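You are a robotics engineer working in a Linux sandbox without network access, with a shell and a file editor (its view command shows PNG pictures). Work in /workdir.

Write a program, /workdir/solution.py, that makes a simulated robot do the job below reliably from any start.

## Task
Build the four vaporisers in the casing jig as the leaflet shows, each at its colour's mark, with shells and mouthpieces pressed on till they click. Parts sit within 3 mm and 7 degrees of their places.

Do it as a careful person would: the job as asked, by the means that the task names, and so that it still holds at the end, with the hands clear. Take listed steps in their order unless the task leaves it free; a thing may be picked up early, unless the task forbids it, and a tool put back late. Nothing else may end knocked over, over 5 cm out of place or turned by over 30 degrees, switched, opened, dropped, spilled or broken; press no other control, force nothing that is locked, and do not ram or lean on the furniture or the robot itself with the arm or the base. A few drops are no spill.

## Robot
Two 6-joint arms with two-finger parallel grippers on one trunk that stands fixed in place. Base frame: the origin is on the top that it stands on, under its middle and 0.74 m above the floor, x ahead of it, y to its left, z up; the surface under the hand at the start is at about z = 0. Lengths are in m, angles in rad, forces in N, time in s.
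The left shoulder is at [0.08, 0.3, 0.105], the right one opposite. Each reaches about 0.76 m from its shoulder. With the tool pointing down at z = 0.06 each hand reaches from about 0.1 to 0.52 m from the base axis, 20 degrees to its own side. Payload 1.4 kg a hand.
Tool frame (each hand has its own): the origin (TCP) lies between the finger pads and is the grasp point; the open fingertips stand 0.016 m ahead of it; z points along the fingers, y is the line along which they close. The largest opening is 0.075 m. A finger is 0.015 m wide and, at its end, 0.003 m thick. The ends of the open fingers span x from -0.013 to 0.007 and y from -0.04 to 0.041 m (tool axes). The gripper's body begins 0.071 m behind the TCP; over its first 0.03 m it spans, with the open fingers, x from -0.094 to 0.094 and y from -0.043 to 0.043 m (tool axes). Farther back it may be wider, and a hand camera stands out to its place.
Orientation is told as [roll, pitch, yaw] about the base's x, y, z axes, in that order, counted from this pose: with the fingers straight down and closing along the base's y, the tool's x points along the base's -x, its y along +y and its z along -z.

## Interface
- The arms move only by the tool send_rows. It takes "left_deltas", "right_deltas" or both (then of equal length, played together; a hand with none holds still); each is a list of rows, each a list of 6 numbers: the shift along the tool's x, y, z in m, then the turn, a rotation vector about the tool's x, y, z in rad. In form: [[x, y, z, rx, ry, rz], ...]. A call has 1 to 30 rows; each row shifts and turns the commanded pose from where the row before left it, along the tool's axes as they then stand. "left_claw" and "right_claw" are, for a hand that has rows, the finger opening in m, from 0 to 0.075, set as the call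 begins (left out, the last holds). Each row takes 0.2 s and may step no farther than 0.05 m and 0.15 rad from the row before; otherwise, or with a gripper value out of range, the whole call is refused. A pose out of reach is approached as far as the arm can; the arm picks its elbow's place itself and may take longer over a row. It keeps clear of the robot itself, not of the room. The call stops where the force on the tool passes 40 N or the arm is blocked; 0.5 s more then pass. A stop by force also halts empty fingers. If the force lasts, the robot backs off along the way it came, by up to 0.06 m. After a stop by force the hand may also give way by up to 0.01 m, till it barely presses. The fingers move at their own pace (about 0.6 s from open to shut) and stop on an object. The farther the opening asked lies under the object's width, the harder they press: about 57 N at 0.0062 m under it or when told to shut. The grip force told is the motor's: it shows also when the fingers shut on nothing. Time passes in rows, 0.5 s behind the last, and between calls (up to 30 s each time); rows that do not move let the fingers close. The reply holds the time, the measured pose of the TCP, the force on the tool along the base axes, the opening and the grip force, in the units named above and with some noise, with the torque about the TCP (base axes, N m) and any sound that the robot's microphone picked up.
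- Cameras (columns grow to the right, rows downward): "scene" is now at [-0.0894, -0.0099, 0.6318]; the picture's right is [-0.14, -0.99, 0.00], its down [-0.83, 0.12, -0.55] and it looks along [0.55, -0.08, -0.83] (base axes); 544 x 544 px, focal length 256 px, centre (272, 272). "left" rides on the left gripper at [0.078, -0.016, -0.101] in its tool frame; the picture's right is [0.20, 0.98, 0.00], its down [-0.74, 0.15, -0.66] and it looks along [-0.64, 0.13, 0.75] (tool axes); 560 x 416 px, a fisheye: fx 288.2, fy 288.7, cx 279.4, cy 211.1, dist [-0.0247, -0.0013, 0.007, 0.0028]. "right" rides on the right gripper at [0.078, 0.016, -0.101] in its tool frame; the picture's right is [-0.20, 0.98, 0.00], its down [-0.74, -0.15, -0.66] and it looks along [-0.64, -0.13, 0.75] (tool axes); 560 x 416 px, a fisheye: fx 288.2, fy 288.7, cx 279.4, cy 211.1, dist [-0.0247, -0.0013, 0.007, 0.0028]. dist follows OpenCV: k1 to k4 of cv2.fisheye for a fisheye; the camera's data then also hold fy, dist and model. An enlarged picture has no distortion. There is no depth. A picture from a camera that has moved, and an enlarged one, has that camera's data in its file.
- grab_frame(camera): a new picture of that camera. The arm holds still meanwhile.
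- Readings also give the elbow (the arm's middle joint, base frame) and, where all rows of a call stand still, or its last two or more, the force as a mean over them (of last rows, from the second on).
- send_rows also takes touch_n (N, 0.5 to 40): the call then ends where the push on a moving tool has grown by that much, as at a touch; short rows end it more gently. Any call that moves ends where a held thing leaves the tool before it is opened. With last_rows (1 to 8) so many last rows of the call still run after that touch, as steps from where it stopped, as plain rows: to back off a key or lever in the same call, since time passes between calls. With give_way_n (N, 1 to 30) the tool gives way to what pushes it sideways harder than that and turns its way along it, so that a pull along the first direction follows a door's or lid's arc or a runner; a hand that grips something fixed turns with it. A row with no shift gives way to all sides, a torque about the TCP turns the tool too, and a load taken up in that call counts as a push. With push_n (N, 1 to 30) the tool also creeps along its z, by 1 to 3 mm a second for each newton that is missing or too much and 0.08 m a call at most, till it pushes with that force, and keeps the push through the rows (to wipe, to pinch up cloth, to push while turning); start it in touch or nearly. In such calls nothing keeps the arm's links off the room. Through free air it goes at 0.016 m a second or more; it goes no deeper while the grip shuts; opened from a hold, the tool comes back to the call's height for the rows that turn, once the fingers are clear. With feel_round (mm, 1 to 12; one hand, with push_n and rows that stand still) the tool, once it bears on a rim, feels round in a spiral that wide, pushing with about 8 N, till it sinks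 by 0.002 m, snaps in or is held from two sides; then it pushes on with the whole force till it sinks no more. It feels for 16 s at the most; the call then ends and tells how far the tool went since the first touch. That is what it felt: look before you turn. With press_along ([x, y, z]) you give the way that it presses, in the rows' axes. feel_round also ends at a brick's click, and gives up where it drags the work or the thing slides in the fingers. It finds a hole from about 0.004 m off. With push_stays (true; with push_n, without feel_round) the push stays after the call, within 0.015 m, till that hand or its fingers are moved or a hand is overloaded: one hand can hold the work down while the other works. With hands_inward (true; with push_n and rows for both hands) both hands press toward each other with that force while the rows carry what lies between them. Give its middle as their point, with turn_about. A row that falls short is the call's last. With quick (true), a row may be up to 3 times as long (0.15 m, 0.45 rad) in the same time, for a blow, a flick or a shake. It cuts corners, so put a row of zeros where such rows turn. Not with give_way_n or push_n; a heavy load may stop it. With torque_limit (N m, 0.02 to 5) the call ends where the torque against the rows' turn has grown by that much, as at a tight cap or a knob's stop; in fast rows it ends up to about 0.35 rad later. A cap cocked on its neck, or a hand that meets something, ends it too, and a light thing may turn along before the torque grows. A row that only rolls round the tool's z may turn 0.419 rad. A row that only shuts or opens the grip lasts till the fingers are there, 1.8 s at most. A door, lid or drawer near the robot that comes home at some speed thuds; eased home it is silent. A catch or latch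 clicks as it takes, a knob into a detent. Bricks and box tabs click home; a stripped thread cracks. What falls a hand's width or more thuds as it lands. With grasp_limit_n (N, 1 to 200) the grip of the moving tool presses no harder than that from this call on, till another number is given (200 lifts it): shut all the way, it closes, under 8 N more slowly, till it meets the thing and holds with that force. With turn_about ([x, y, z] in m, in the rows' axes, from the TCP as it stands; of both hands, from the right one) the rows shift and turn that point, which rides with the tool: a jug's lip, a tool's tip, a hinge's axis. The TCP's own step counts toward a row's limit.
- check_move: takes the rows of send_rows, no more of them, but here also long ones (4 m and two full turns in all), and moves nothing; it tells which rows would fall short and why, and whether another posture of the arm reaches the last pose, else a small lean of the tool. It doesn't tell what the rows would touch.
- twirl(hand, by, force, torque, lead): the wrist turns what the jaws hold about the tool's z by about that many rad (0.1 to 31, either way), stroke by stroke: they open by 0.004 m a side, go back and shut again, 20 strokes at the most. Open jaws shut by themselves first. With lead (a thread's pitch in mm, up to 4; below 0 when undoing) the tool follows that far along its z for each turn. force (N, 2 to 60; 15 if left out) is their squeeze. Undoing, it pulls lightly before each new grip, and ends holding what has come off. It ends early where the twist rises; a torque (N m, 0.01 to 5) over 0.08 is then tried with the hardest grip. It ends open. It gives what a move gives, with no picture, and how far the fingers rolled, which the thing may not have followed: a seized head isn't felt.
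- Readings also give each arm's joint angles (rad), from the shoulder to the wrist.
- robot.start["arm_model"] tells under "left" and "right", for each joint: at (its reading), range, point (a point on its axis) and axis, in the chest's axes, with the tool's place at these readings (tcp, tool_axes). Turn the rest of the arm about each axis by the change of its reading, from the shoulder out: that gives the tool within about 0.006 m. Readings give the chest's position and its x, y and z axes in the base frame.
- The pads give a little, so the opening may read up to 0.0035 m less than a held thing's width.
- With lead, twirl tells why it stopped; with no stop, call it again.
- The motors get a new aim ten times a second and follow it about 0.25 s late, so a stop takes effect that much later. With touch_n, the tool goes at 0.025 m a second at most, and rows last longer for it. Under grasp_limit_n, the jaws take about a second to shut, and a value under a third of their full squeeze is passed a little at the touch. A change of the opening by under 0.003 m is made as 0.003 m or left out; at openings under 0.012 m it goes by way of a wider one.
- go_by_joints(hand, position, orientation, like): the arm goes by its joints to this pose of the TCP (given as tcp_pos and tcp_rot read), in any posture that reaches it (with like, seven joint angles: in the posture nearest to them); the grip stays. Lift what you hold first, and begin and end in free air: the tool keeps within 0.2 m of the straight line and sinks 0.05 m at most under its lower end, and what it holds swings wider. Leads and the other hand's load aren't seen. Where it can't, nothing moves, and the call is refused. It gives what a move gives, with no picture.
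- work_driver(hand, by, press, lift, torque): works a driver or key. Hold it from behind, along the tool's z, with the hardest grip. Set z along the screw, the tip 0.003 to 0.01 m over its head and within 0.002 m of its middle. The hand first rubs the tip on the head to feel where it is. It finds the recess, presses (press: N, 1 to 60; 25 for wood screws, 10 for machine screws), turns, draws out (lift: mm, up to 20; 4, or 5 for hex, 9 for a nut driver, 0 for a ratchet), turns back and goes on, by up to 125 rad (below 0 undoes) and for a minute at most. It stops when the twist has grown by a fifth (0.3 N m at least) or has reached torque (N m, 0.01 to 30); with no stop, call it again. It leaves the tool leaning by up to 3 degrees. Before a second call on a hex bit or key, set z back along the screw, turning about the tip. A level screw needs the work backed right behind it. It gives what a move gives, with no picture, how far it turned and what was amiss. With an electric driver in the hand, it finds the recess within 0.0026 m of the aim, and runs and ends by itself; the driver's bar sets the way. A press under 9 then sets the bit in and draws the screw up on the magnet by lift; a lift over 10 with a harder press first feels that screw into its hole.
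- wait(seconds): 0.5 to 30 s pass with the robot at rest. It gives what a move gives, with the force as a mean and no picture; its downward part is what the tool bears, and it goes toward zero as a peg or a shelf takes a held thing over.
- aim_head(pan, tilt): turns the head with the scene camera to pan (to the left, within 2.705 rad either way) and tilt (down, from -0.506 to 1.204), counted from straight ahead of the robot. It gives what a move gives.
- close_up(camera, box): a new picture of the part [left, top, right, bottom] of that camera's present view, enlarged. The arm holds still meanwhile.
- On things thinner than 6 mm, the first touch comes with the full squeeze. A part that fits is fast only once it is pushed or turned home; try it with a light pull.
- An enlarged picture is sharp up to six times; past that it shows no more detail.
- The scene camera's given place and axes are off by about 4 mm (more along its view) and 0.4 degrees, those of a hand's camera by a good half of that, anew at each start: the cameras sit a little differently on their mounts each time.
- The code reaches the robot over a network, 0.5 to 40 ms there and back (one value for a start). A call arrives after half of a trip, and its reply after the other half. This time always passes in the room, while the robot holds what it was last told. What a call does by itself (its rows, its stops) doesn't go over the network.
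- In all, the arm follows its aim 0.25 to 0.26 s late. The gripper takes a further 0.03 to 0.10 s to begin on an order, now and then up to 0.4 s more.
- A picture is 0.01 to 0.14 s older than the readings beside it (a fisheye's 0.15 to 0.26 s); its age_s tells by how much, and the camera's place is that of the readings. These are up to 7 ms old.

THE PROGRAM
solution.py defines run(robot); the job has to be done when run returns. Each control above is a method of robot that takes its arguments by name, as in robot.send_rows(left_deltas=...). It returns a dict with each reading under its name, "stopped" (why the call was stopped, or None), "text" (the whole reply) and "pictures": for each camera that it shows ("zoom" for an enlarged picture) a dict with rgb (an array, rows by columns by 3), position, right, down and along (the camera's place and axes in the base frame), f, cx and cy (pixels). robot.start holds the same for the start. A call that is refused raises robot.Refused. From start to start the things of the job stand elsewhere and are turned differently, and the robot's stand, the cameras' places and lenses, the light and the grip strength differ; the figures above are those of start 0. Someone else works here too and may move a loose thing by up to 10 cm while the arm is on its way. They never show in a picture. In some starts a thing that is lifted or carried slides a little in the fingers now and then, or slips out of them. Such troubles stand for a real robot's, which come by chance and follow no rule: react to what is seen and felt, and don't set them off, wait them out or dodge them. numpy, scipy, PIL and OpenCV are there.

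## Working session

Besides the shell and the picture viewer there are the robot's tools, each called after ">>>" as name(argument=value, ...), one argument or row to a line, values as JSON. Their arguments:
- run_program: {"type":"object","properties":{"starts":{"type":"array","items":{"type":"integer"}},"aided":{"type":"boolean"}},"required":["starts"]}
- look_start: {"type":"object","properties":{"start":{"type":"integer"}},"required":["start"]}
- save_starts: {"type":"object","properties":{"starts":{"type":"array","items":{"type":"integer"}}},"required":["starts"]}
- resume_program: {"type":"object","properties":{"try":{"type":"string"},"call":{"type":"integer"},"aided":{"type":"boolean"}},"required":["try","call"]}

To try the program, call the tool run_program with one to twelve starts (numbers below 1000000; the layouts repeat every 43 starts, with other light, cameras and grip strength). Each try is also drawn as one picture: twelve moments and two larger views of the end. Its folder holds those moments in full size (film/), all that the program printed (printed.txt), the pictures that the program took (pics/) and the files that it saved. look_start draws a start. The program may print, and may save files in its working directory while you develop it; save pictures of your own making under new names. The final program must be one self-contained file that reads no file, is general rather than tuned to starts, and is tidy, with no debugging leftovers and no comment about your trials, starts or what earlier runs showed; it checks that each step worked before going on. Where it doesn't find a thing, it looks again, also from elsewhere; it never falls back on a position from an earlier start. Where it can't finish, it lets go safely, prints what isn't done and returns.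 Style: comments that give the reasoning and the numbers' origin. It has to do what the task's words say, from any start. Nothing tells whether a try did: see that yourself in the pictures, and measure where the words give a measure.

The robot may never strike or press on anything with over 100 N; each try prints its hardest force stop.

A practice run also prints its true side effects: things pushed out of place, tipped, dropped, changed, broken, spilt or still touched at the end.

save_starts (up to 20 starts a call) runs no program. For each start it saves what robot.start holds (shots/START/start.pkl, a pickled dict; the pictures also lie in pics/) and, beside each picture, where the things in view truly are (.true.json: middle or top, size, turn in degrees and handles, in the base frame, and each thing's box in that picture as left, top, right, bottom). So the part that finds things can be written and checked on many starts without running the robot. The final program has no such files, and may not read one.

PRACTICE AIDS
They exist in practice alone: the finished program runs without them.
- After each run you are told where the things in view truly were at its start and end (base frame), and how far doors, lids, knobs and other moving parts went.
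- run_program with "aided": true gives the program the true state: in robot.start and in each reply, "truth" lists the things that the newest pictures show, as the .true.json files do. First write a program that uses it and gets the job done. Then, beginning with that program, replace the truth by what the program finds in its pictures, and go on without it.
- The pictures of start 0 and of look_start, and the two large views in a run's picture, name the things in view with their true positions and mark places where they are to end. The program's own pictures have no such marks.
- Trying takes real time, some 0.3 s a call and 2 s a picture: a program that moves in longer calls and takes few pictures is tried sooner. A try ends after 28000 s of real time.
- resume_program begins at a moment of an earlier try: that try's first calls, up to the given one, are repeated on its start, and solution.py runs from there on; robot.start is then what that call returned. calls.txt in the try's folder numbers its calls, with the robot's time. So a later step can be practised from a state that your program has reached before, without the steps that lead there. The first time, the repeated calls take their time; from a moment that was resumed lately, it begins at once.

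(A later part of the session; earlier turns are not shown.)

View /workdir/runs/001_start0/pics/001_zoom.png

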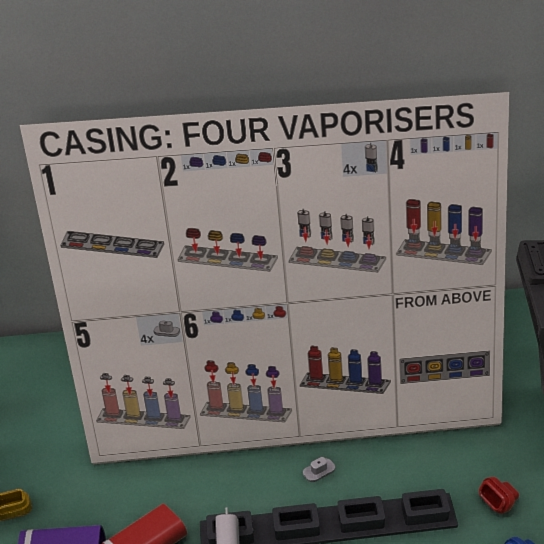

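View /workdir/runs/001_start0/pics/002_zoom.png

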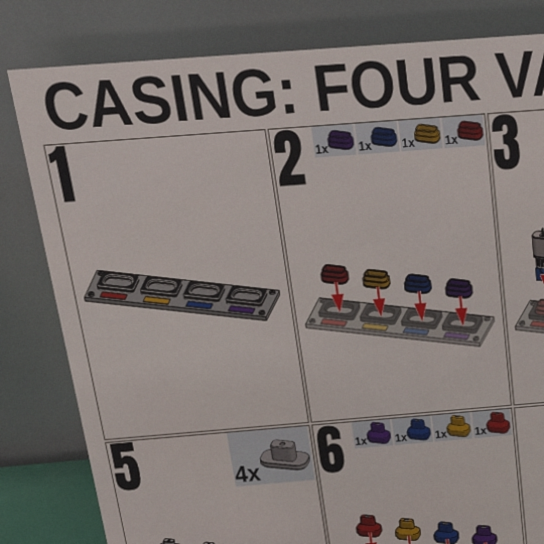

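View /workdir/runs/001_start0/pics/003_zoom.png

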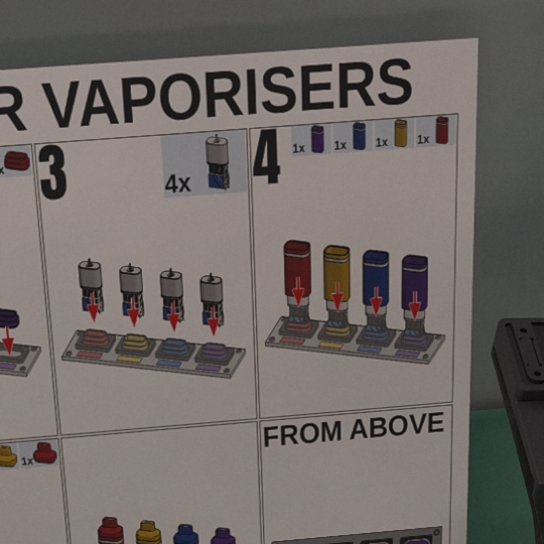

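View /workdir/runs/001_start0/pics/004_zoom.png

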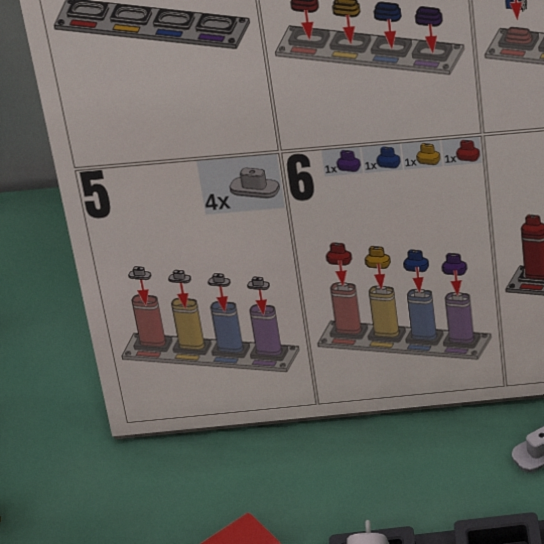

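View /workdir/runs/001_start0/pics/005_zoom.png

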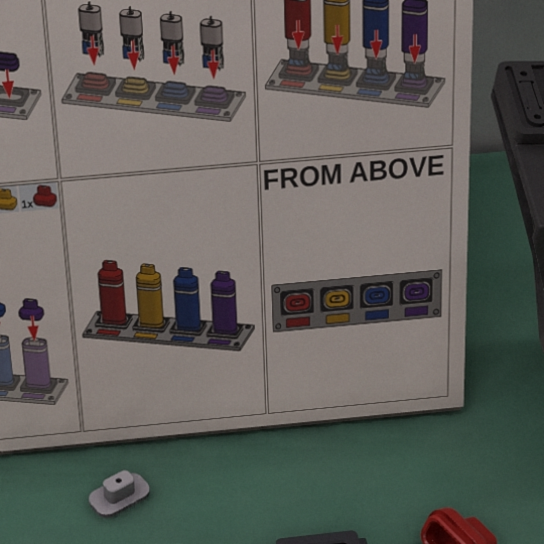

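View /workdir/runs/001_start0/pics/006_zoom.png

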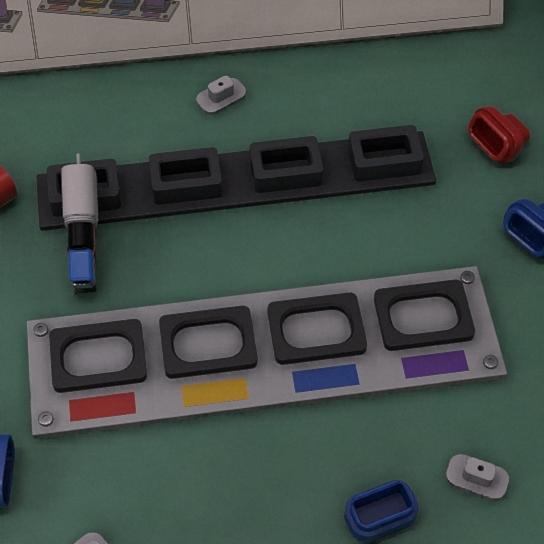

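View /workdir/runs/001_start0/pics/007_zoom.png

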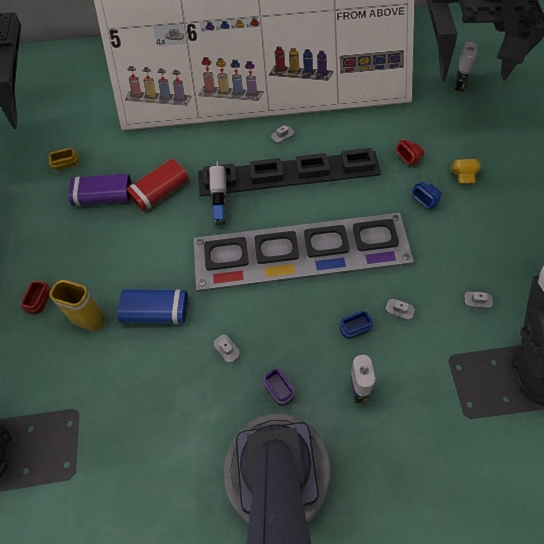

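View /workdir/runs/001_start0/film.png

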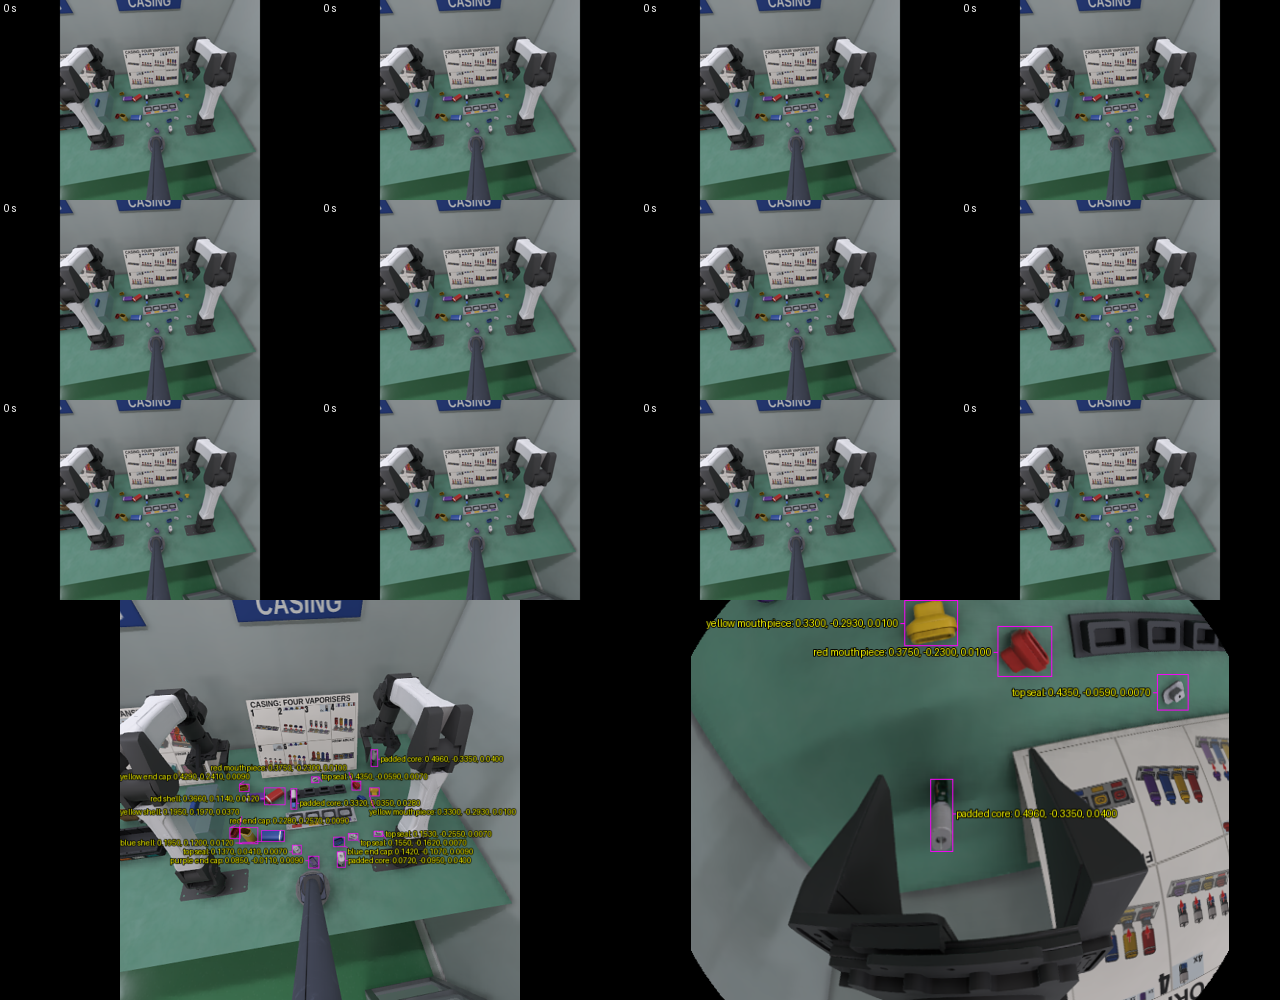

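```bash
cd /workdir; cat > /tmp/a.py <<'EOF'
import json,glob,pickle,numpy as np
from PIL import Image
for s in range(20):
    th={}
    for c in ('scene','left','right'):
        for t in json.load(open(f'shots/{s}/pics/000_{c}.true.json'))['things']:
            th[(t['name'],tuple(t['centre']))]=t
    st=pickle.load(open(f'shots/{s}/start.pkl','rb'))
    print('START',s,len(th),st['left_tcp_pos'],st['right_tcp_pos'],st['head pan, tilt'],np.round(st['pictures']['scene']['position'],3))
    for k,t in sorted(th.items()):
        print('   ',t['name'],t['centre'],t['yaw'],t['tilt'],t['foot_top_z'])
EOF
python3 /tmp/a.py | head -230
cat > /tmp/b.py <<'EOF'
from PIL import Image
import sys
for k in range(0,20,4):
    W=Image.new('RGB',(1600,1200))
    for i in range(4):
        im=Image.open(f'shots/{k+i}/pics/000_scene.png').crop((72,130,472,430)).resize((800,600),Image.LANCZOS)
        W.paste(im,((i%2)*800,(i//2)*600))
    W.save(f'/tmp/m{k}.png')
EOF
python3 /tmp/b.py
```

```text
START 0 16 [0.3977, 0.2975, 0.1315] [0.3983, -0.298, 0.1307] [-0.14, 0.984] [-0.089 -0.01   0.632]
    blue end cap [0.142, -0.107, 0.009] -76.0 0 [0.0, 0.017]
    blue shell [0.195, 0.12, 0.012] -9.0 90 [0.0, 0.024]
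    padded core [0.072, -0.095, 0.04] -180.0 0 [0.0, 0.081]
    padded core [0.332, 0.035, 0.028] -4.0 67 [-0.002, 0.059]
    padded core [0.496, -0.335, 0.04] 162.0 0 [0.0, 0.081]
    purple end cap [0.085, -0.011, 0.009] 29.0 0 [0.0, 0.017]
    red end cap [0.228, 0.257, 0.009] -19.0 0 [0.0, 0.017]
    red mouthpiece [0.375, -0.23, 0.01] 26.0 111 [-0.007, 0.026]
    red shell [0.366, 0.114, 0.012] -145.0 90 [0.0, 0.024]
    top seal [0.137, 0.041, 0.007] 33.0 0 [0.0, 0.015]
    top seal [0.153, -0.255, 0.007] 76.0 0 [0.0, 0.015]
    top seal [0.155, -0.162, 0.007] -119.0 0 [0.0, 0.015]
    top seal [0.435, -0.059, 0.007] 117.0 0 [0.0, 0.015]
    yellow end cap [0.429, 0.241, 0.009] -80.0 0 [0.0, 0.017]
    yellow mouthpiece [0.33, -0.293, 0.01] -97.0 111 [-0.007, 0.026]
    yellow shell [0.195, 0.197, 0.037] -115.0 0 [0.0, 0.073]
START 1 16 [0.3978, 0.2977, 0.1336] [0.3972, -0.2981, 0.1312] [-0.026, 1.119] [-0.098 -0.002  0.623]
    blue end cap [0.157, 0.293, 0.009] -152.0 0 [0.0, 0.017]
    padded core [0.191, -0.017, 0.04] 10.0 0 [0.0, 0.081]
    padded core [0.384, 0.042, 0.028] -2.0 66 [-0.002, 0.059]
    padded core [0.399, 0.148, 0.04] -153.0 0 [0.0, 0.081]
    padded core [0.456, -0.188, 0.04] -118.0 0 [0.0, 0.081]
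    purple end cap [0.454, 0.17, 0.009] 128.0 0 [0.0, 0.017]
    red end cap [0.127, 0.029, 0.009] 62.0 0 [0.0, 0.017]
    red mouthpiece [0.473, -0.131, 0.01] 96.0 111 [-0.007, 0.026]
    red shell [0.476, -0.039, 0.012] 4.0 90 [0.0, 0.024]
    top seal [0.127, -0.069, 0.007] -155.0 0 [0.0, 0.015]
    top seal [0.173, -0.214, 0.007] -124.0 0 [0.0, 0.015]
    top seal [0.186, -0.061, 0.007] 150.0 0 [0.0, 0.015]
    top seal [0.195, -0.313, 0.007] 148.0 0 [0.0, 0.015]
    yellow end cap [0.156, 0.184, 0.009] 72.0 0 [0.0, 0.017]
    yellow mouthpiece [0.405, -0.362, 0.01] -108.0 111 [-0.007, 0.026]
    yellow shell [0.393, 0.275, 0.012] -42.0 90 [0.0, 0.024]
START 2 16 [0.3983, 0.2979, 0.1299] [0.3997, -0.298, 0.1303] [0.026, 0.967] [-0.088  0.002  0.633]
    blue end cap [0.354, 0.126, 0.009] 145.0 0 [0.0, 0.017]
    padded core [0.222, 0.175, 0.04] -59.0 0 [0.0, 0.081]
    padded core [0.263, 0.085, 0.046] 105.0 0 [0.006, 0.087]
    padded core [0.368, -0.003, 0.04] -170.0 0 [0.0, 0.081]
    padded core [0.435, 0.224, 0.04] -36.0 0 [0.0, 0.081]
    purple end cap [0.206, 0.089, 0.009] 119.0 0 [0.0, 0.017]
    red end cap [0.435, 0.343, 0.009] -72.0 0 [0.0, 0.017]
    red mouthpiece [0.413, -0.15, 0.01] 117.0 111 [-0.007, 0.026]
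    red shell [0.476, 0.147, 0.037] -116.0 0 [0.0, 0.073]
    top seal [0.112, -0.008, 0.007] -121.0 0 [0.0, 0.015]
    top seal [0.15, -0.272, 0.007] -105.0 0 [0.0, 0.015]
    top seal [0.357, 0.058, 0.007] 40.0 0 [0.0, 0.015]
    top seal [0.401, -0.339, 0.007] 2.0 0 [0.0, 0.015]
    yellow end cap [0.174, 0.008, 0.009] -172.0 0 [0.0, 0.017]
    yellow mouthpiece [0.322, -0.195, 0.01] -74.0 111 [-0.007, 0.026]
    yellow shell [0.185, 0.252, 0.012] -143.0 90 [0.0, 0.024]
START 3 16 [0.3983, 0.2976, 0.1313] [0.3985, -0.2981, 0.1309] [-0.408, 1.107] [-0.102 -0.025  0.624]
    blue end cap [0.473, 0.044, 0.009] -82.0 0 [0.0, 0.017]
    blue shell [0.231, -0.021, 0.012] 26.0 90 [0.0, 0.024]
    padded core [0.242, -0.228, 0.04] -95.0 0 [0.0, 0.081]
    padded core [0.368, -0.067, 0.04] 11.0 0 [0.0, 0.081]
    padded core [0.379, -0.308, 0.021] -71.0 68 [-0.003, 0.045]
    padded core [0.531, -0.452, 0.04] 55.0 0 [0.0, 0.081]
    purple end cap [0.072, 0.077, 0.009] -153.0 0 [0.0, 0.017]
    red end cap [0.242, 0.093, 0.009] -170.0 0 [0.0, 0.017]
    red mouthpiece [0.301, -0.438, 0.01] -110.0 111 [-0.007, 0.026]
    red shell [0.453, -0.041, 0.012] -156.0 90 [0.0, 0.024]
    top seal [0.168, -0.141, 0.007] -164.0 0 [0.0, 0.015]
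    top seal [0.187, -0.231, 0.007] -100.0 0 [0.0, 0.015]
    top seal [0.474, -0.571, 0.007] 142.0 0 [0.0, 0.015]
    yellow end cap [0.356, -0.221, 0.009] -128.0 0 [0.0, 0.017]
    yellow mouthpiece [0.446, -0.383, 0.015] -124.0 0 [0.0, 0.031]
    yellow shell [0.353, 0.094, 0.012] 22.0 90 [0.0, 0.024]
START 4 16 [0.3979, 0.2976, 0.1319] [0.398, -0.2983, 0.1308] [0.016, 0.963] [-0.088  0.001  0.633]
    blue end cap [0.205, 0.002, 0.009] -55.0 0 [0.0, 0.017]
    padded core [0.125, 0.008, 0.04] -31.0 0 [0.0, 0.081]
    padded core [0.278, -0.191, 0.04] -155.0 0 [0.0, 0.081]
    padded core [0.471, -0.208, 0.04] -46.0 0 [0.0, 0.081]
    padded core [0.477, 0.023, 0.04] -37.0 0 [0.0, 0.081]
    purple end cap [0.192, 0.361, 0.009] 137.0 0 [0.0, 0.017]
    red end cap [0.144, -0.04, 0.009] 178.0 0 [0.0, 0.017]
    red mouthpiece [0.384, -0.179, 0.01] 82.0 111 [-0.007, 0.026]
    red shell [0.475, 0.101, 0.012] -93.0 90 [0.0, 0.024]
    top seal [0.296, -0.236, 0.007] 176.0 0 [0.0, 0.015]
    top seal [0.321, -0.357, 0.007] -53.0 0 [0.0, 0.015]
    top seal [0.483, -0.085, 0.007] -55.0 0 [0.0, 0.015]
    top seal [0.525, -0.291, 0.007] 86.0 0 [0.0, 0.015]
    yellow end cap [0.16, -0.132, 0.009] 17.0 0 [0.0, 0.017]
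    yellow mouthpiece [0.477, -0.328, 0.01] 71.0 111 [-0.007, 0.026]
    yellow shell [0.266, 0.211, 0.012] -80.0 90 [0.0, 0.024]
START 5 16 [0.3969, 0.2981, 0.1324] [0.1746, -0.5329, 0.1312] [-0.358, 1.016] [-0.095 -0.024  0.63 ]
    blue end cap [0.114, -0.089, 0.009] 120.0 0 [0.0, 0.017]
    padded core [0.158, -0.222, 0.009] 94.0 86 [-0.003, 0.021]
    padded core [0.269, -0.09, 0.046] 172.0 0 [0.006, 0.087]
    padded core [0.37, -0.278, 0.04] 91.0 0 [0.0, 0.081]
    padded core [0.409, 0.0, 0.04] 135.0 0 [0.0, 0.081]
    purple end cap [0.201, -0.11, 0.009] -99.0 0 [0.0, 0.017]
    red end cap [0.087, 0.09, 0.009] 35.0 0 [0.0, 0.017]
    red mouthpiece [0.477, -0.396, 0.01] -54.0 111 [-0.007, 0.026]
    red shell [0.475, -0.088, 0.012] 39.0 90 [0.0, 0.024]
    top seal [0.111, -0.414, 0.007] 158.0 0 [0.0, 0.015]
    top seal [0.205, -0.396, 0.007] -8.0 0 [0.0, 0.015]
    top seal [0.299, -0.545, 0.007] -32.0 0 [0.0, 0.015]
    top seal [0.364, -0.206, 0.007] 87.0 0 [0.0, 0.015]
    yellow end cap [0.47, 0.121, 0.009] 6.0 0 [0.0, 0.017]
    yellow mouthpiece [0.399, -0.567, 0.01] 113.0 111 [-0.007, 0.026]
    yellow shell [0.32, 0.026, 0.012] -17.0 90 [0.0, 0.024]
START 6 16 [0.3986, 0.298, 0.1218] [0.3972, -0.2979, 0.1315] [-0.07, 1.093] [-0.096 -0.004  0.624]
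    blue end cap [0.304, 0.353, 0.009] 66.0 0 [0.0, 0.017]
    padded core [0.124, 0.0, 0.04] -7.0 0 [0.0, 0.081]
    padded core [0.159, 0.116, 0.009] -71.0 86 [-0.003, 0.021]
    padded core [0.238, -0.359, 0.04] 49.0 0 [0.0, 0.081]
    padded core [0.406, -0.15, 0.009] -153.0 86 [-0.003, 0.021]
    purple end cap [0.152, 0.049, 0.009] 95.0 0 [0.0, 0.017]
    red end cap [0.163, 0.208, 0.009] -56.0 0 [0.0, 0.017]
    red mouthpiece [0.367, -0.148, 0.01] 144.0 111 [-0.007, 0.026]
    red shell [0.402, 0.19, 0.012] 26.0 90 [0.0, 0.024]
    top seal [-0.001, -0.194, 0.007] -3.0 0 [0.0, 0.015]
    top seal [0.121, -0.137, 0.007] -177.0 0 [0.0, 0.015]
    top seal [0.302, -0.189, 0.007] 53.0 0 [0.0, 0.015]
    top seal [0.457, -0.26, 0.007] -141.0 0 [0.0, 0.015]
    yellow end cap [0.098, 0.145, 0.009] -92.0 0 [0.0, 0.017]
    yellow mouthpiece [0.283, -0.285, 0.015] -124.0 0 [0.0, 0.031]
    yellow shell [0.284, 0.256, 0.012] 96.0 90 [0.0, 0.024]
START 7 16 [0.3984, 0.2976, 0.1321] [0.3989, -0.2977, 0.1311] [0.047, 1.141] [-0.099  0.003  0.622]
    blue end cap [0.167, 0.293, 0.009] 78.0 0 [0.0, 0.017]
    padded core [0.17, -0.088, 0.04] -169.0 0 [0.0, 0.081]
    padded core [0.182, 0.043, 0.04] 3.0 0 [0.0, 0.081]
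    padded core [0.196, 0.115, 0.04] -57.0 0 [0.0, 0.081]
    padded core [0.214, 0.076, 0.009] 89.0 86 [-0.003, 0.021]
    purple end cap [0.186, -0.016, 0.009] 45.0 0 [0.0, 0.017]
    red end cap [0.209, 0.17, 0.009] -178.0 0 [0.0, 0.017]
    red mouthpiece [0.467, -0.086, 0.01] -62.0 111 [-0.007, 0.026]
    red shell [0.423, 0.267, 0.012] -84.0 90 [0.0, 0.024]
    top seal [0.116, -0.16, 0.007] 177.0 0 [0.0, 0.015]
    top seal [0.196, -0.148, 0.007] 83.0 0 [0.0, 0.015]
    top seal [0.419, -0.077, 0.007] -116.0 0 [0.0, 0.015]
    top seal [0.433, -0.136, 0.007] 173.0 0 [0.0, 0.015]
    yellow end cap [0.288, 0.408, 0.009] 44.0 0 [0.0, 0.017]
    yellow mouthpiece [0.425, -0.203, 0.015] -85.0 0 [0.0, 0.031]
    yellow shell [0.373, 0.371, 0.012] -178.0 90 [0.0, 0.024]
START 8 16 [0.3972, 0.298, 0.1313] [0.3982, -0.2979, 0.1308] [-0.113, 0.953] [-0.087 -0.008  0.634]
    blue end cap [0.285, 0.171, 0.009] -14.0 0 [0.0, 0.017]
    padded core [0.078, -0.159, 0.04] 126.0 0 [0.0, 0.081]
    padded core [0.136, 0.035, 0.04] 28.0 0 [0.0, 0.081]
    padded core [0.156, 0.093, 0.04] -23.0 0 [0.0, 0.081]
    padded core [0.244, 0.081, 0.04] 99.0 0 [0.0, 0.081]
    purple end cap [0.145, -0.081, 0.009] -39.0 0 [0.0, 0.017]
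    red end cap [0.183, 0.168, 0.009] -37.0 0 [0.0, 0.017]
    red mouthpiece [0.444, -0.234, 0.01] -162.0 111 [-0.007, 0.026]
    red shell [0.36, 0.126, 0.037] -74.0 0 [0.0, 0.073]
    top seal [0.132, -0.132, 0.007] -16.0 0 [0.0, 0.015]
    top seal [0.149, -0.024, 0.007] 51.0 0 [0.0, 0.015]
    top seal [0.263, -0.283, 0.007] -50.0 0 [0.0, 0.015]
    top seal [0.355, 0.069, 0.007] 180.0 0 [0.0, 0.015]
    yellow end cap [0.359, -0.16, 0.009] 169.0 0 [0.0, 0.017]
    yellow mouthpiece [0.422, -0.401, 0.01] -174.0 111 [-0.007, 0.026]
    yellow shell [0.276, 0.239, 0.037] -85.0 0 [0.0, 0.073]
START 9 16 [0.398, 0.2977, 0.1344] [0.397, -0.2977, 0.1313] [-0.035, 0.939] [-0.086 -0.003  0.635]
    blue end cap [0.148, 0.299, 0.009] 21.0 0 [0.0, 0.017]
    padded core [0.224, -0.052, 0.04] -71.0 0 [0.0, 0.081]
    padded core [0.241, -0.191, 0.04] 15.0 0 [0.0, 0.081]
    padded core [0.332, 0.175, 0.009] 171.0 86 [-0.003, 0.021]
    padded core [0.476, -0.06, 0.04] -108.0 0 [0.0, 0.081]
    purple end cap [0.087, -0.014, 0.009] -165.0 0 [0.0, 0.017]
    red end cap [0.183, 0.036, 0.009] -170.0 0 [0.0, 0.017]
    red mouthpiece [0.421, -0.191, 0.01] -111.0 111 [-0.007, 0.026]
    red shell [0.424, 0.22, 0.012] 2.0 90 [0.0, 0.024]
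    top seal [0.134, -0.097, 0.007] 169.0 0 [0.0, 0.015]
    top seal [0.367, -0.37, 0.007] 55.0 0 [0.0, 0.015]
    top seal [0.415, -0.284, 0.007] -23.0 0 [0.0, 0.015]
    top seal [0.481, -0.13, 0.007] 66.0 0 [0.0, 0.015]
    yellow end cap [0.187, 0.168, 0.009] 177.0 0 [0.0, 0.017]
    yellow mouthpiece [0.354, -0.251, 0.01] 28.0 111 [-0.007, 0.026]
    yellow shell [0.246, 0.294, 0.012] 9.0 90 [0.0, 0.024]
START 10 16 [0.3992, 0.2977, 0.1207] [0.3992, -0.2978, 0.1304] [0.094, 0.976] [-0.088  0.007  0.632]
    blue end cap [0.224, 0.202, 0.009] 77.0 0 [0.0, 0.017]
    padded core [0.072, 0.156, 0.04] 133.0 0 [0.0, 0.081]
    padded core [0.267, -0.021, 0.046] 150.0 0 [0.006, 0.087]
    padded core [0.351, 0.042, 0.015] 89.0 77 [-0.003, 0.033]
    padded core [0.368, 0.142, 0.04] -96.0 0 [0.0, 0.081]
    purple end cap [0.49, 0.37, 0.009] 21.0 0 [0.0, 0.017]
    red end cap [0.093, 0.033, 0.009] 63.0 0 [0.0, 0.017]
    red mouthpiece [0.346, -0.136, 0.01] -158.0 111 [-0.007, 0.026]
    red shell [0.477, 0.215, 0.012] 164.0 90 [0.0, 0.024]
    top seal [0.157, -0.03, 0.007] 164.0 0 [0.0, 0.015]
    top seal [0.199, 0.019, 0.007] -73.0 0 [0.0, 0.015]
    top seal [0.227, 0.108, 0.007] -22.0 0 [0.0, 0.015]
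    top seal [0.432, -0.149, 0.007] 89.0 0 [0.0, 0.015]
    yellow end cap [0.138, 0.107, 0.009] 52.0 0 [0.0, 0.017]
    yellow mouthpiece [0.484, -0.162, 0.01] 100.0 111 [-0.007, 0.026]
    yellow shell [0.308, 0.344, 0.012] -40.0 90 [0.0, 0.024]
START 11 16 [0.397, 0.2978, 0.1312] [0.397, -0.2981, 0.131] [-0.136, 1.189] [-0.103 -0.008  0.619]
    blue end cap [0.001, 0.212, 0.009] -103.0 0 [0.0, 0.017]
    padded core [0.104, -0.149, 0.04] -117.0 0 [0.0, 0.081]
    padded core [0.18, -0.233, 0.04] 6.0 0 [0.0, 0.081]
    padded core [0.31, 0.252, 0.04] -91.0 0 [0.0, 0.081]
    padded core [0.378, -0.279, 0.04] -88.0 0 [0.0, 0.081]
    purple end cap [0.182, -0.085, 0.009] 51.0 0 [0.0, 0.017]
    red end cap [0.153, 0.065, 0.009] -164.0 0 [0.0, 0.017]
    red mouthpiece [0.435, -0.221, 0.01] 114.0 111 [-0.007, 0.026]
    red shell [0.395, 0.18, 0.012] -26.0 90 [0.0, 0.024]
    top seal [0.097, 0.062, 0.007] 79.0 0 [0.0, 0.015]
    top seal [0.114, -0.05, 0.007] 136.0 0 [0.0, 0.015]
    top seal [0.133, 0.002, 0.007] -163.0 0 [0.0, 0.015]
    top seal [0.286, -0.407, 0.007] -67.0 0 [0.0, 0.015]
    yellow end cap [0.432, -0.008, 0.009] 30.0 0 [0.0, 0.017]
    yellow mouthpiece [0.327, -0.211, 0.01] 55.0 111 [-0.007, 0.026]
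    yellow shell [0.199, 0.195, 0.012] -5.0 90 [0.0, 0.024]
START 12 16 [0.3968, 0.2977, 0.1324] [0.3986, -0.2983, 0.131] [0.309, 1.127] [-0.101  0.019  0.622]
    blue end cap [0.358, 0.217, 0.009] -151.0 0 [0.0, 0.017]
    padded core [0.133, -0.037, 0.04] -160.0 0 [0.0, 0.081]
    padded core [0.149, 0.417, 0.04] 17.0 0 [0.0, 0.081]
    padded core [0.231, 0.218, 0.04] -98.0 0 [0.0, 0.081]
    padded core [0.316, -0.099, 0.04] 30.0 0 [0.0, 0.081]
    purple end cap [0.179, 0.251, 0.009] -1.0 0 [0.0, 0.017]
    red end cap [0.26, 0.405, 0.009] 107.0 0 [0.0, 0.017]
    red mouthpiece [0.468, -0.083, 0.01] -69.0 111 [-0.007, 0.026]
    red shell [0.448, 0.276, 0.012] -93.0 90 [0.0, 0.024]
    top seal [0.131, -0.229, 0.007] -137.0 0 [0.0, 0.015]
    top seal [0.143, 0.056, 0.007] 138.0 0 [0.0, 0.015]
    top seal [0.207, 0.164, 0.007] 42.0 0 [0.0, 0.015]
    top seal [0.219, -0.029, 0.007] -131.0 0 [0.0, 0.015]
    yellow end cap [0.214, 0.087, 0.009] 85.0 0 [0.0, 0.017]
    yellow mouthpiece [0.504, -0.203, 0.01] -68.0 111 [-0.007, 0.026]
    yellow shell [0.296, 0.317, 0.012] -144.0 90 [0.0, 0.024]
START 13 16 [0.3973, 0.2982, 0.1341] [0.3977, -0.2976, 0.1355] [-0.269, 1.115] [-0.1   -0.016  0.623]
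    blue end cap [0.133, -0.004, 0.009] -17.0 0 [0.0, 0.017]
    padded core [0.116, -0.081, 0.04] -170.0 0 [0.0, 0.081]
    padded core [0.286, 0.071, 0.04] -4.0 0 [0.0, 0.081]
    padded core [0.292, -0.395, 0.04] 102.0 0 [0.0, 0.081]
    padded core [0.332, -0.189, 0.028] -4.0 67 [-0.002, 0.058]
    purple end cap [0.159, -0.147, 0.009] -125.0 0 [0.0, 0.017]
    red end cap [0.384, 0.069, 0.009] 138.0 0 [0.0, 0.017]
    red mouthpiece [0.426, -0.323, 0.01] 5.0 111 [-0.007, 0.026]
```

View /tmp/m0.png

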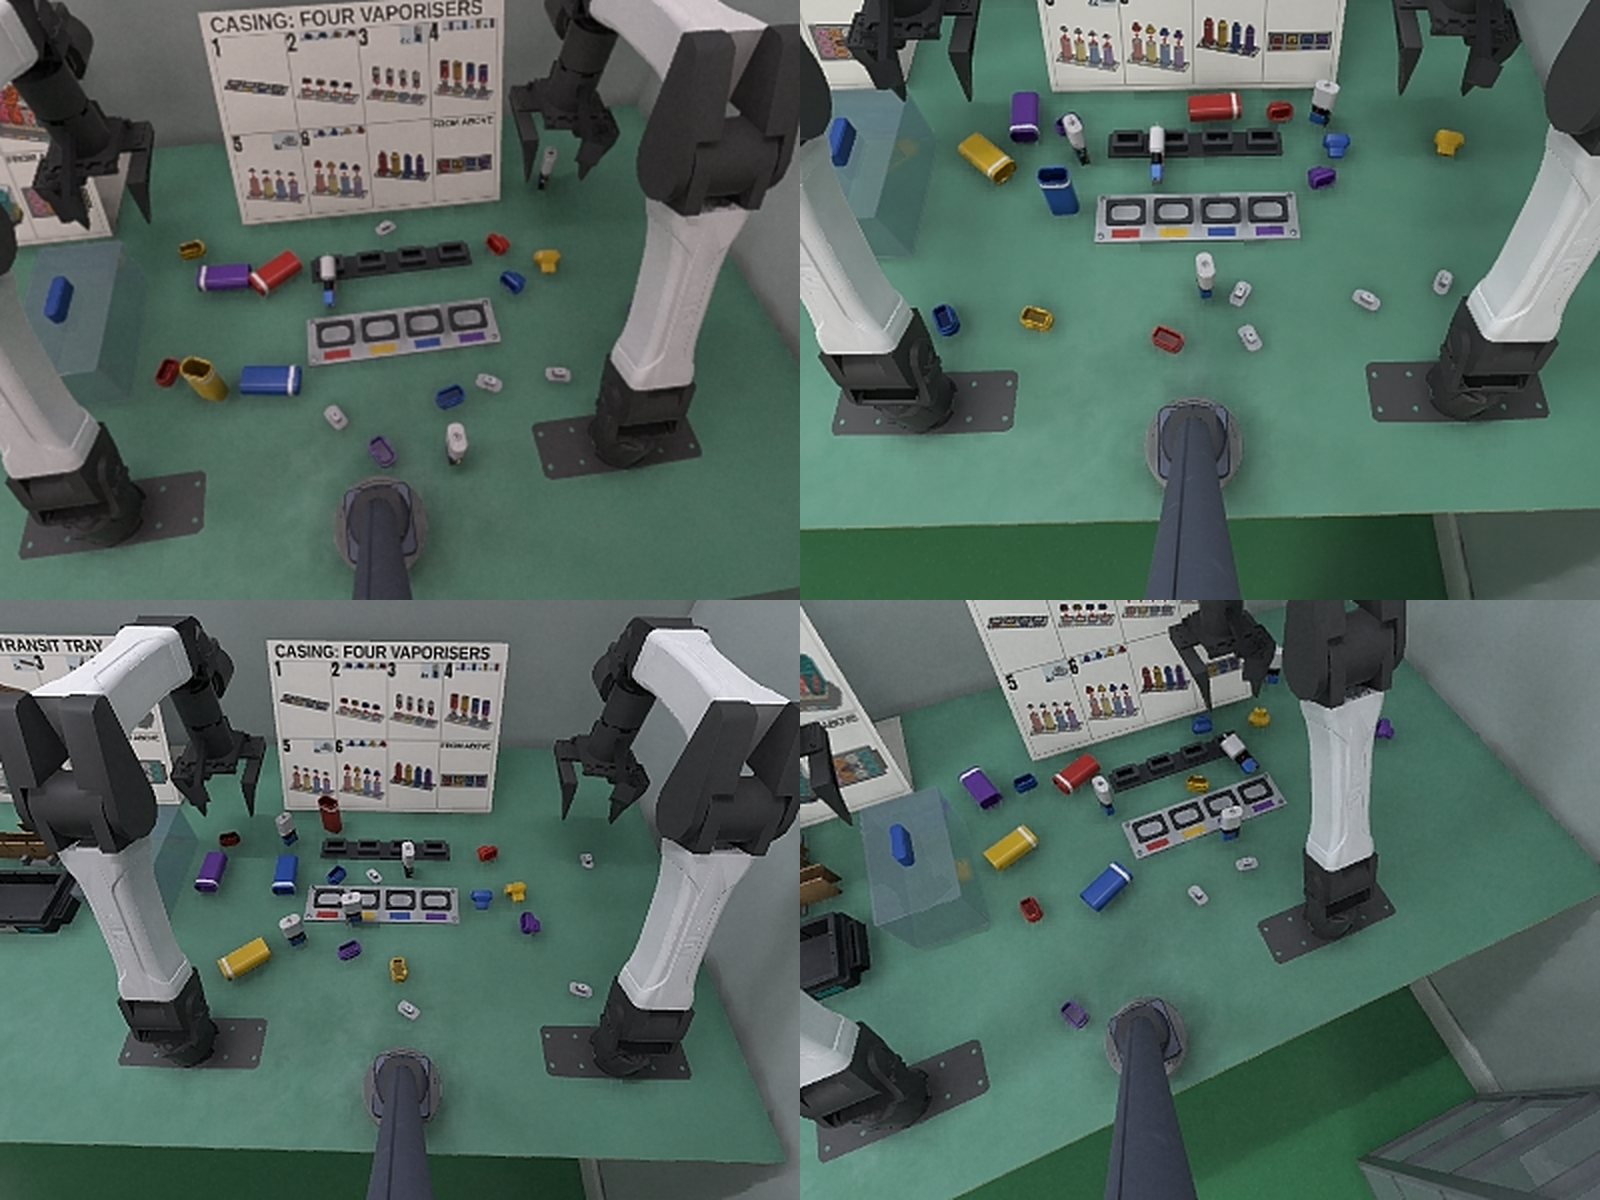

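View /tmp/m4.png

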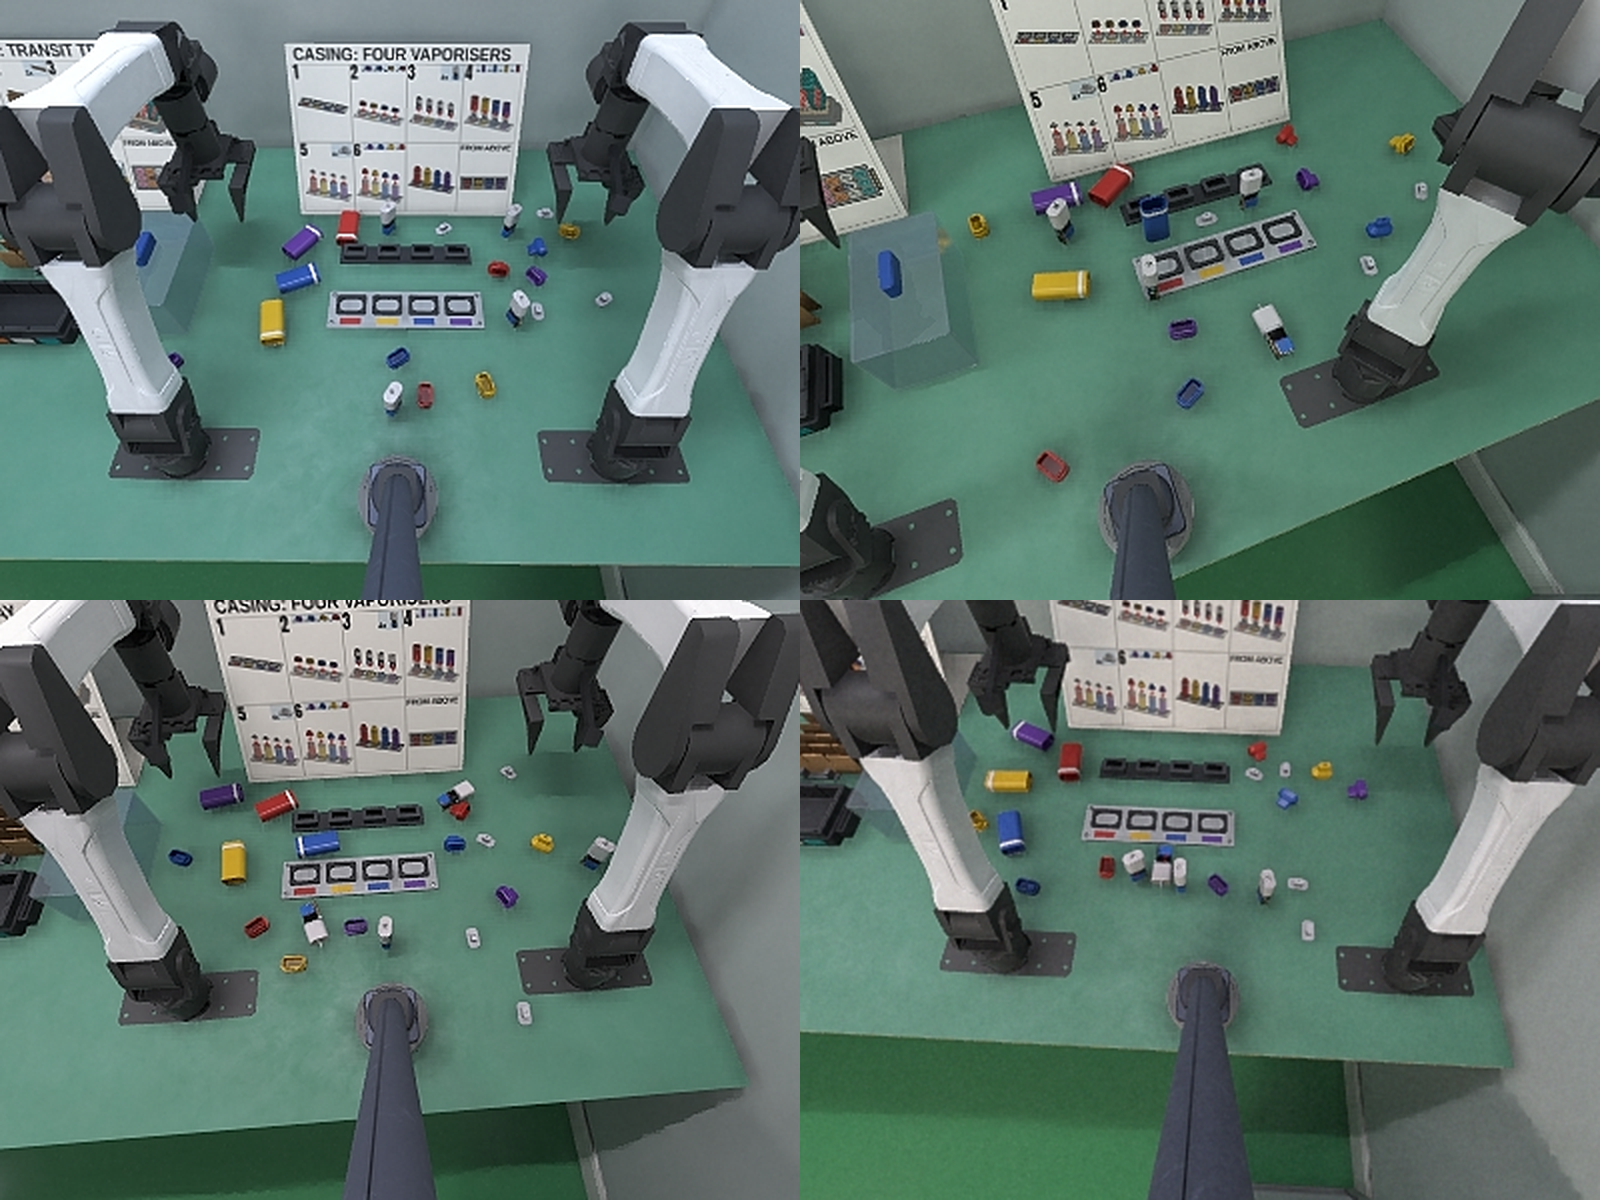

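```bash
cd /workdir; cat > solution.py <<'EOF'
import numpy as np, time, os, sys
def run(robot):
    print(os.getcwd(), os.listdir('.'), sys.version, os.cpu_count())
    def show(tag,r,h='right'):
        print(tag,'t',r['clock'],r[h+'_tcp_pos'],r[h+'_tcp_rot'],r[h+'_ft_force'],r[h+'_joint angles'],r['stopped'],list(r.get('pictures',{})), round(time.time()-t0,1))
    t0=time.time()
    r=robot.send_rows(right_deltas=[[0,0,0,0,0,0]]*3); show('zero',r); print(r['text']); print(r.keys())
    for i in range(3):
        r=robot.send_rows(right_deltas=[[0,0,0,0,0,0]]); show('zero',r)
    for i in range(10):
        r=robot.send_rows(right_deltas=[[0,0.001,0,0,0,0]]); show('y+1',r)
    for i in range(10):
        r=robot.send_rows(right_deltas=[[0,-0.001,0,0,0,0]]); show('y-1',r)
    for i in range(10):
        r=robot.send_rows(right_deltas=[[0,0,-0.002,0,0,0]]); show('up2',r)
    for i in range(10):
        r=robot.send_rows(right_deltas=[[0,0,0.002,0,0,0]]); show('down2',r)
    for i in range(10):
        r=robot.send_rows(right_deltas=[[0.002,0,0,0,0,0]]); show('back2',r)
    for i in range(10):
        r=robot.send_rows(right_deltas=[[-0.002,0,0,0,0,0]]); show('fwd2',r)
    r=robot.send_rows(right_deltas=[[0.02,0,0,0,0,0]]*5); show('back100',r)
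    r=robot.wait(seconds=1); show('wait',r)
    r=robot.send_rows(right_deltas=[[0,0.02,0,0,0,0]]*5); show('left100',r)
    r=robot.wait(seconds=1); show('wait',r)
    r=robot.check_move(right_deltas=[[0,0,-0.02,0,0,0]]*10); print(r)
    r=robot.grab_frame(camera='right'); print(r.keys(), r['text'], time.time()-t0)
    r=robot.close_up(camera='right',box=[200,100,360,260]); print(r['text'],time.time()-t0); print({k:(v if k!='rgb' else v.shape) for k,v in r['pictures']['zoom'].items()})
    r=robot.close_up(camera='right',box=[0,0,560,416]); print(r['text'],time.time()-t0); print({k:(v if k!='rgb' else v.shape) for k,v in r['pictures']['zoom'].items()})
    r=robot.close_up(camera='right',box=[100,20,200,90]); print(r['text'],time.time()-t0); print({k:(v if k!='rgb' else v.shape) for k,v in r['pictures']['zoom'].items()})
    r=robot.close_up(camera='scene',box=[280,130,400,250]); print(r['text'],time.time()-t0)
    r=robot.close_up(camera='scene',box=[70,140,190,260]); print(r['text'],time.time()-t0)
EOF
```

```text
(no output)
```

>>> run_program(
  starts=[0],
)

```text
start 0: the program ran to its end; ended at 53 s after 75 calls; force stops 0; side effects: none; picture: runs/003_start0/film.png
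truly, at the start (base frame, m): red end cap middle [0.228, 0.257, 0.009], turned -19.0 degrees; padded core middle [0.332, 0.035, 0.028], turned -4.0 degrees; top seal middle [0.137, 0.041, 0.007], turned 33.0 degrees; yellow end cap middle [0.429, 0.241, 0.009], turned -80.0 degrees; padded core middle [0.496, -0.335, 0.04], turned 162.0 degrees; top seal middle [0.155, -0.162, 0.007], turned -119.0 degrees; blue end cap middle [0.142, -0.107, 0.009], turned -76.0 degrees; top seal middle [0.435, -0.059, 0.007], turned 117.0 degrees; purple end cap middle [0.085, -0.011, 0.009], turned 29.0 degrees; padded core middle [0.072, -0.095, 0.04], turned -180.0 degrees; top seal middle [0.153, -0.255, 0.007], turned 76.0 degrees; red shell middle [0.366, 0.114, 0.012], turned -145.0 degrees; red mouthpiece middle [0.375, -0.23, 0.01], turned 26.0 degrees; yellow shell middle [0.195, 0.197, 0.037], turned -115.0 degrees; yellow mouthpiece middle [0.33, -0.293, 0.01], turned -97.0 degrees; blue shell middle [0.195, 0.12, 0.012], turned -9.0 degrees
truly, at the end (base frame, m): red end cap middle [0.228, 0.257, 0.009], turned -19.0 degrees; padded core middle [0.332, 0.035, 0.028], turned -4.0 degrees; top seal middle [0.137, 0.041, 0.007], turned 33.0 degrees; yellow end cap middle [0.429, 0.241, 0.009], turned -80.0 degrees; top seal middle [0.155, -0.162, 0.007], turned -119.0 degrees; blue end cap middle [0.142, -0.107, 0.009], turned -76.0 degrees; padded core middle [0.163, -0.359, 0.04], turned -82.0 degrees; top seal middle [0.435, -0.059, 0.007], turned 117.0 degrees; purple end cap middle [0.085, -0.011, 0.009], turned 29.0 degrees; padded core middle [0.072, -0.095, 0.04], turned -180.0 degrees; top seal middle [0.153, -0.255, 0.007], turned 76.0 degrees; red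 shell middle [0.366, 0.114, 0.012], turned -145.0 degrees; red mouthpiece middle [0.375, -0.23, 0.01], turned 26.0 degrees; yellow shell middle [0.195, 0.197, 0.037], turned -115.0 degrees; yellow mouthpiece middle [0.33, -0.293, 0.01], turned -97.0 degrees; blue shell middle [0.195, 0.12, 0.012], turned -9.0 degrees
] [-0.9, -0.4, -0.1] [0.007, 0.412, 0.0, 1.3, 1.424, 1.567, 0.005] None [] 48.9
fwd2 t 45.7 [0.3959, -0.2974, 0.1313] [0.003, -0.003, 0.0] [-1.7, -0.8, 0.3] [0.005, 0.422, 0.0, 1.285, 1.429, 1.567, 0.005] None [] 49.5
fwd2 t 46.4 [0.3985, -0.2985, 0.1317] [0.003, -0.005, -0.002] [0.6, 0.8, -0.5] [0.003, 0.431, 0.0, 1.271, 1.433, 1.567, 0.005] None [] 50.9
back100 t 47.9 [0.297, -0.2957, 0.1299] [0.003, 0.0, 0.0] [1.4, 0.4, -0.2] [0.014, 0.033, 0.0, 1.773, 1.335, 1.567, 0.014] None [] 52.4
wait t 49.4 [0.2968, -0.2957, 0.1299] [0.003, 0.002, 0.0] [0.6, 0.1, -0.2] [0.014, 0.033, 0.0, 1.773, 1.335, 1.567, 0.014] None [] 53.7
left100 t 51.0 [0.2977, -0.1982, 0.1276] [0.007, 0.0, 0.001] [-1.5, -0.3, -0.4] [0.344, 0.101, 0.0, 1.709, 1.328, 1.564, 0.342] None [] 55.3
wait t 52.5 [0.2978, -0.1981, 0.1276] [0.007, 0.0, 0.001] [-0.2, -0.5, -0.3] [0.344, 0.101, 0.0, 1.709, 1.328, 1.564, 0.342] None [] 57.2
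{'stopped': None, 'text': 'right hand would fall short: row 3, 4, 5, 6, 7, 8, 9, 10 (row 3: joint 4 at its end (1 is at the shoulder); short by 0.011 m and 0.0 rad; no clear posture reaches the last pose from here)', 'right hand would fall short': 'row 3, 4, 5, 6, 7, 8, 9, 10 (row 3: joint 4 at its end (1 is at the shoulder); short by 0.011 m and 0.0 rad; no clear posture reaches the last pose from here)', 'pictures': {}}
dict_keys(['stopped', 'text', 'taken', 'pictures']) taken 59.065512895584106
3.21 times; it has an f, cx and cy of its own 60.36728239059448
{'position': array([ 0.2184, -0.1831,  0.2277]), 'right': array([0.2014, 0.9794, 0.0074]), 'down': array([ 0.7377, -0.1566,  0.6568]), 'along': array([ 0.6444, -0.1269, -0.7541]), 'f': 925.9, 'cx': 277.7, 'cy': 392.5, 'age_s': 0.233, 'rgb': (560, 560, 3)}
0.45 times; it has an f, cx and cy of its own 61.66399359703064
{'position': array([ 0.2184, -0.1831,  0.2277]), 'right': array([0.2014, 0.9794, 0.0074]), 'down': array([ 0.7377, -0.1566,  0.6568]), 'along': array([ 0.6444, -0.1269, -0.7541]), 'f': 130.5, 'cx': 279.8, 'cy': 279.8, 'age_s': 0.229, 'rgb': (560, 560, 3)}
3.22 times; it has an f, cx and cy of its own 62.84076642990112
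{'position': array([ 0.2184, -0.1831,  0.2277]), 'right': array([0.2014, 0.9794, 0.0074]), 'down': array([ 0.7377, -0.1566,  0.6568]), 'along': array([ 0.6444, -0.1269, -0.7541]), 'f': 928.7, 'cx': 841.5, 'cy': 941.7, 'age_s': 0.206, 'rgb': (560, 560, 3)}
4.53 times; it has an f, cx and cy of its own 63.59671688079834
4.53 times; it has an f, cx and cy of its own 64.42085528373718
```

```bash
cd /workdir; cat runs/002*/printed.txt; ls runs/002*/pics | tail -20
```

```text
cat: 'runs/002*/printed.txt': No such file or directory
ls: cannot access 'runs/002*/pics': No such file or directory
```

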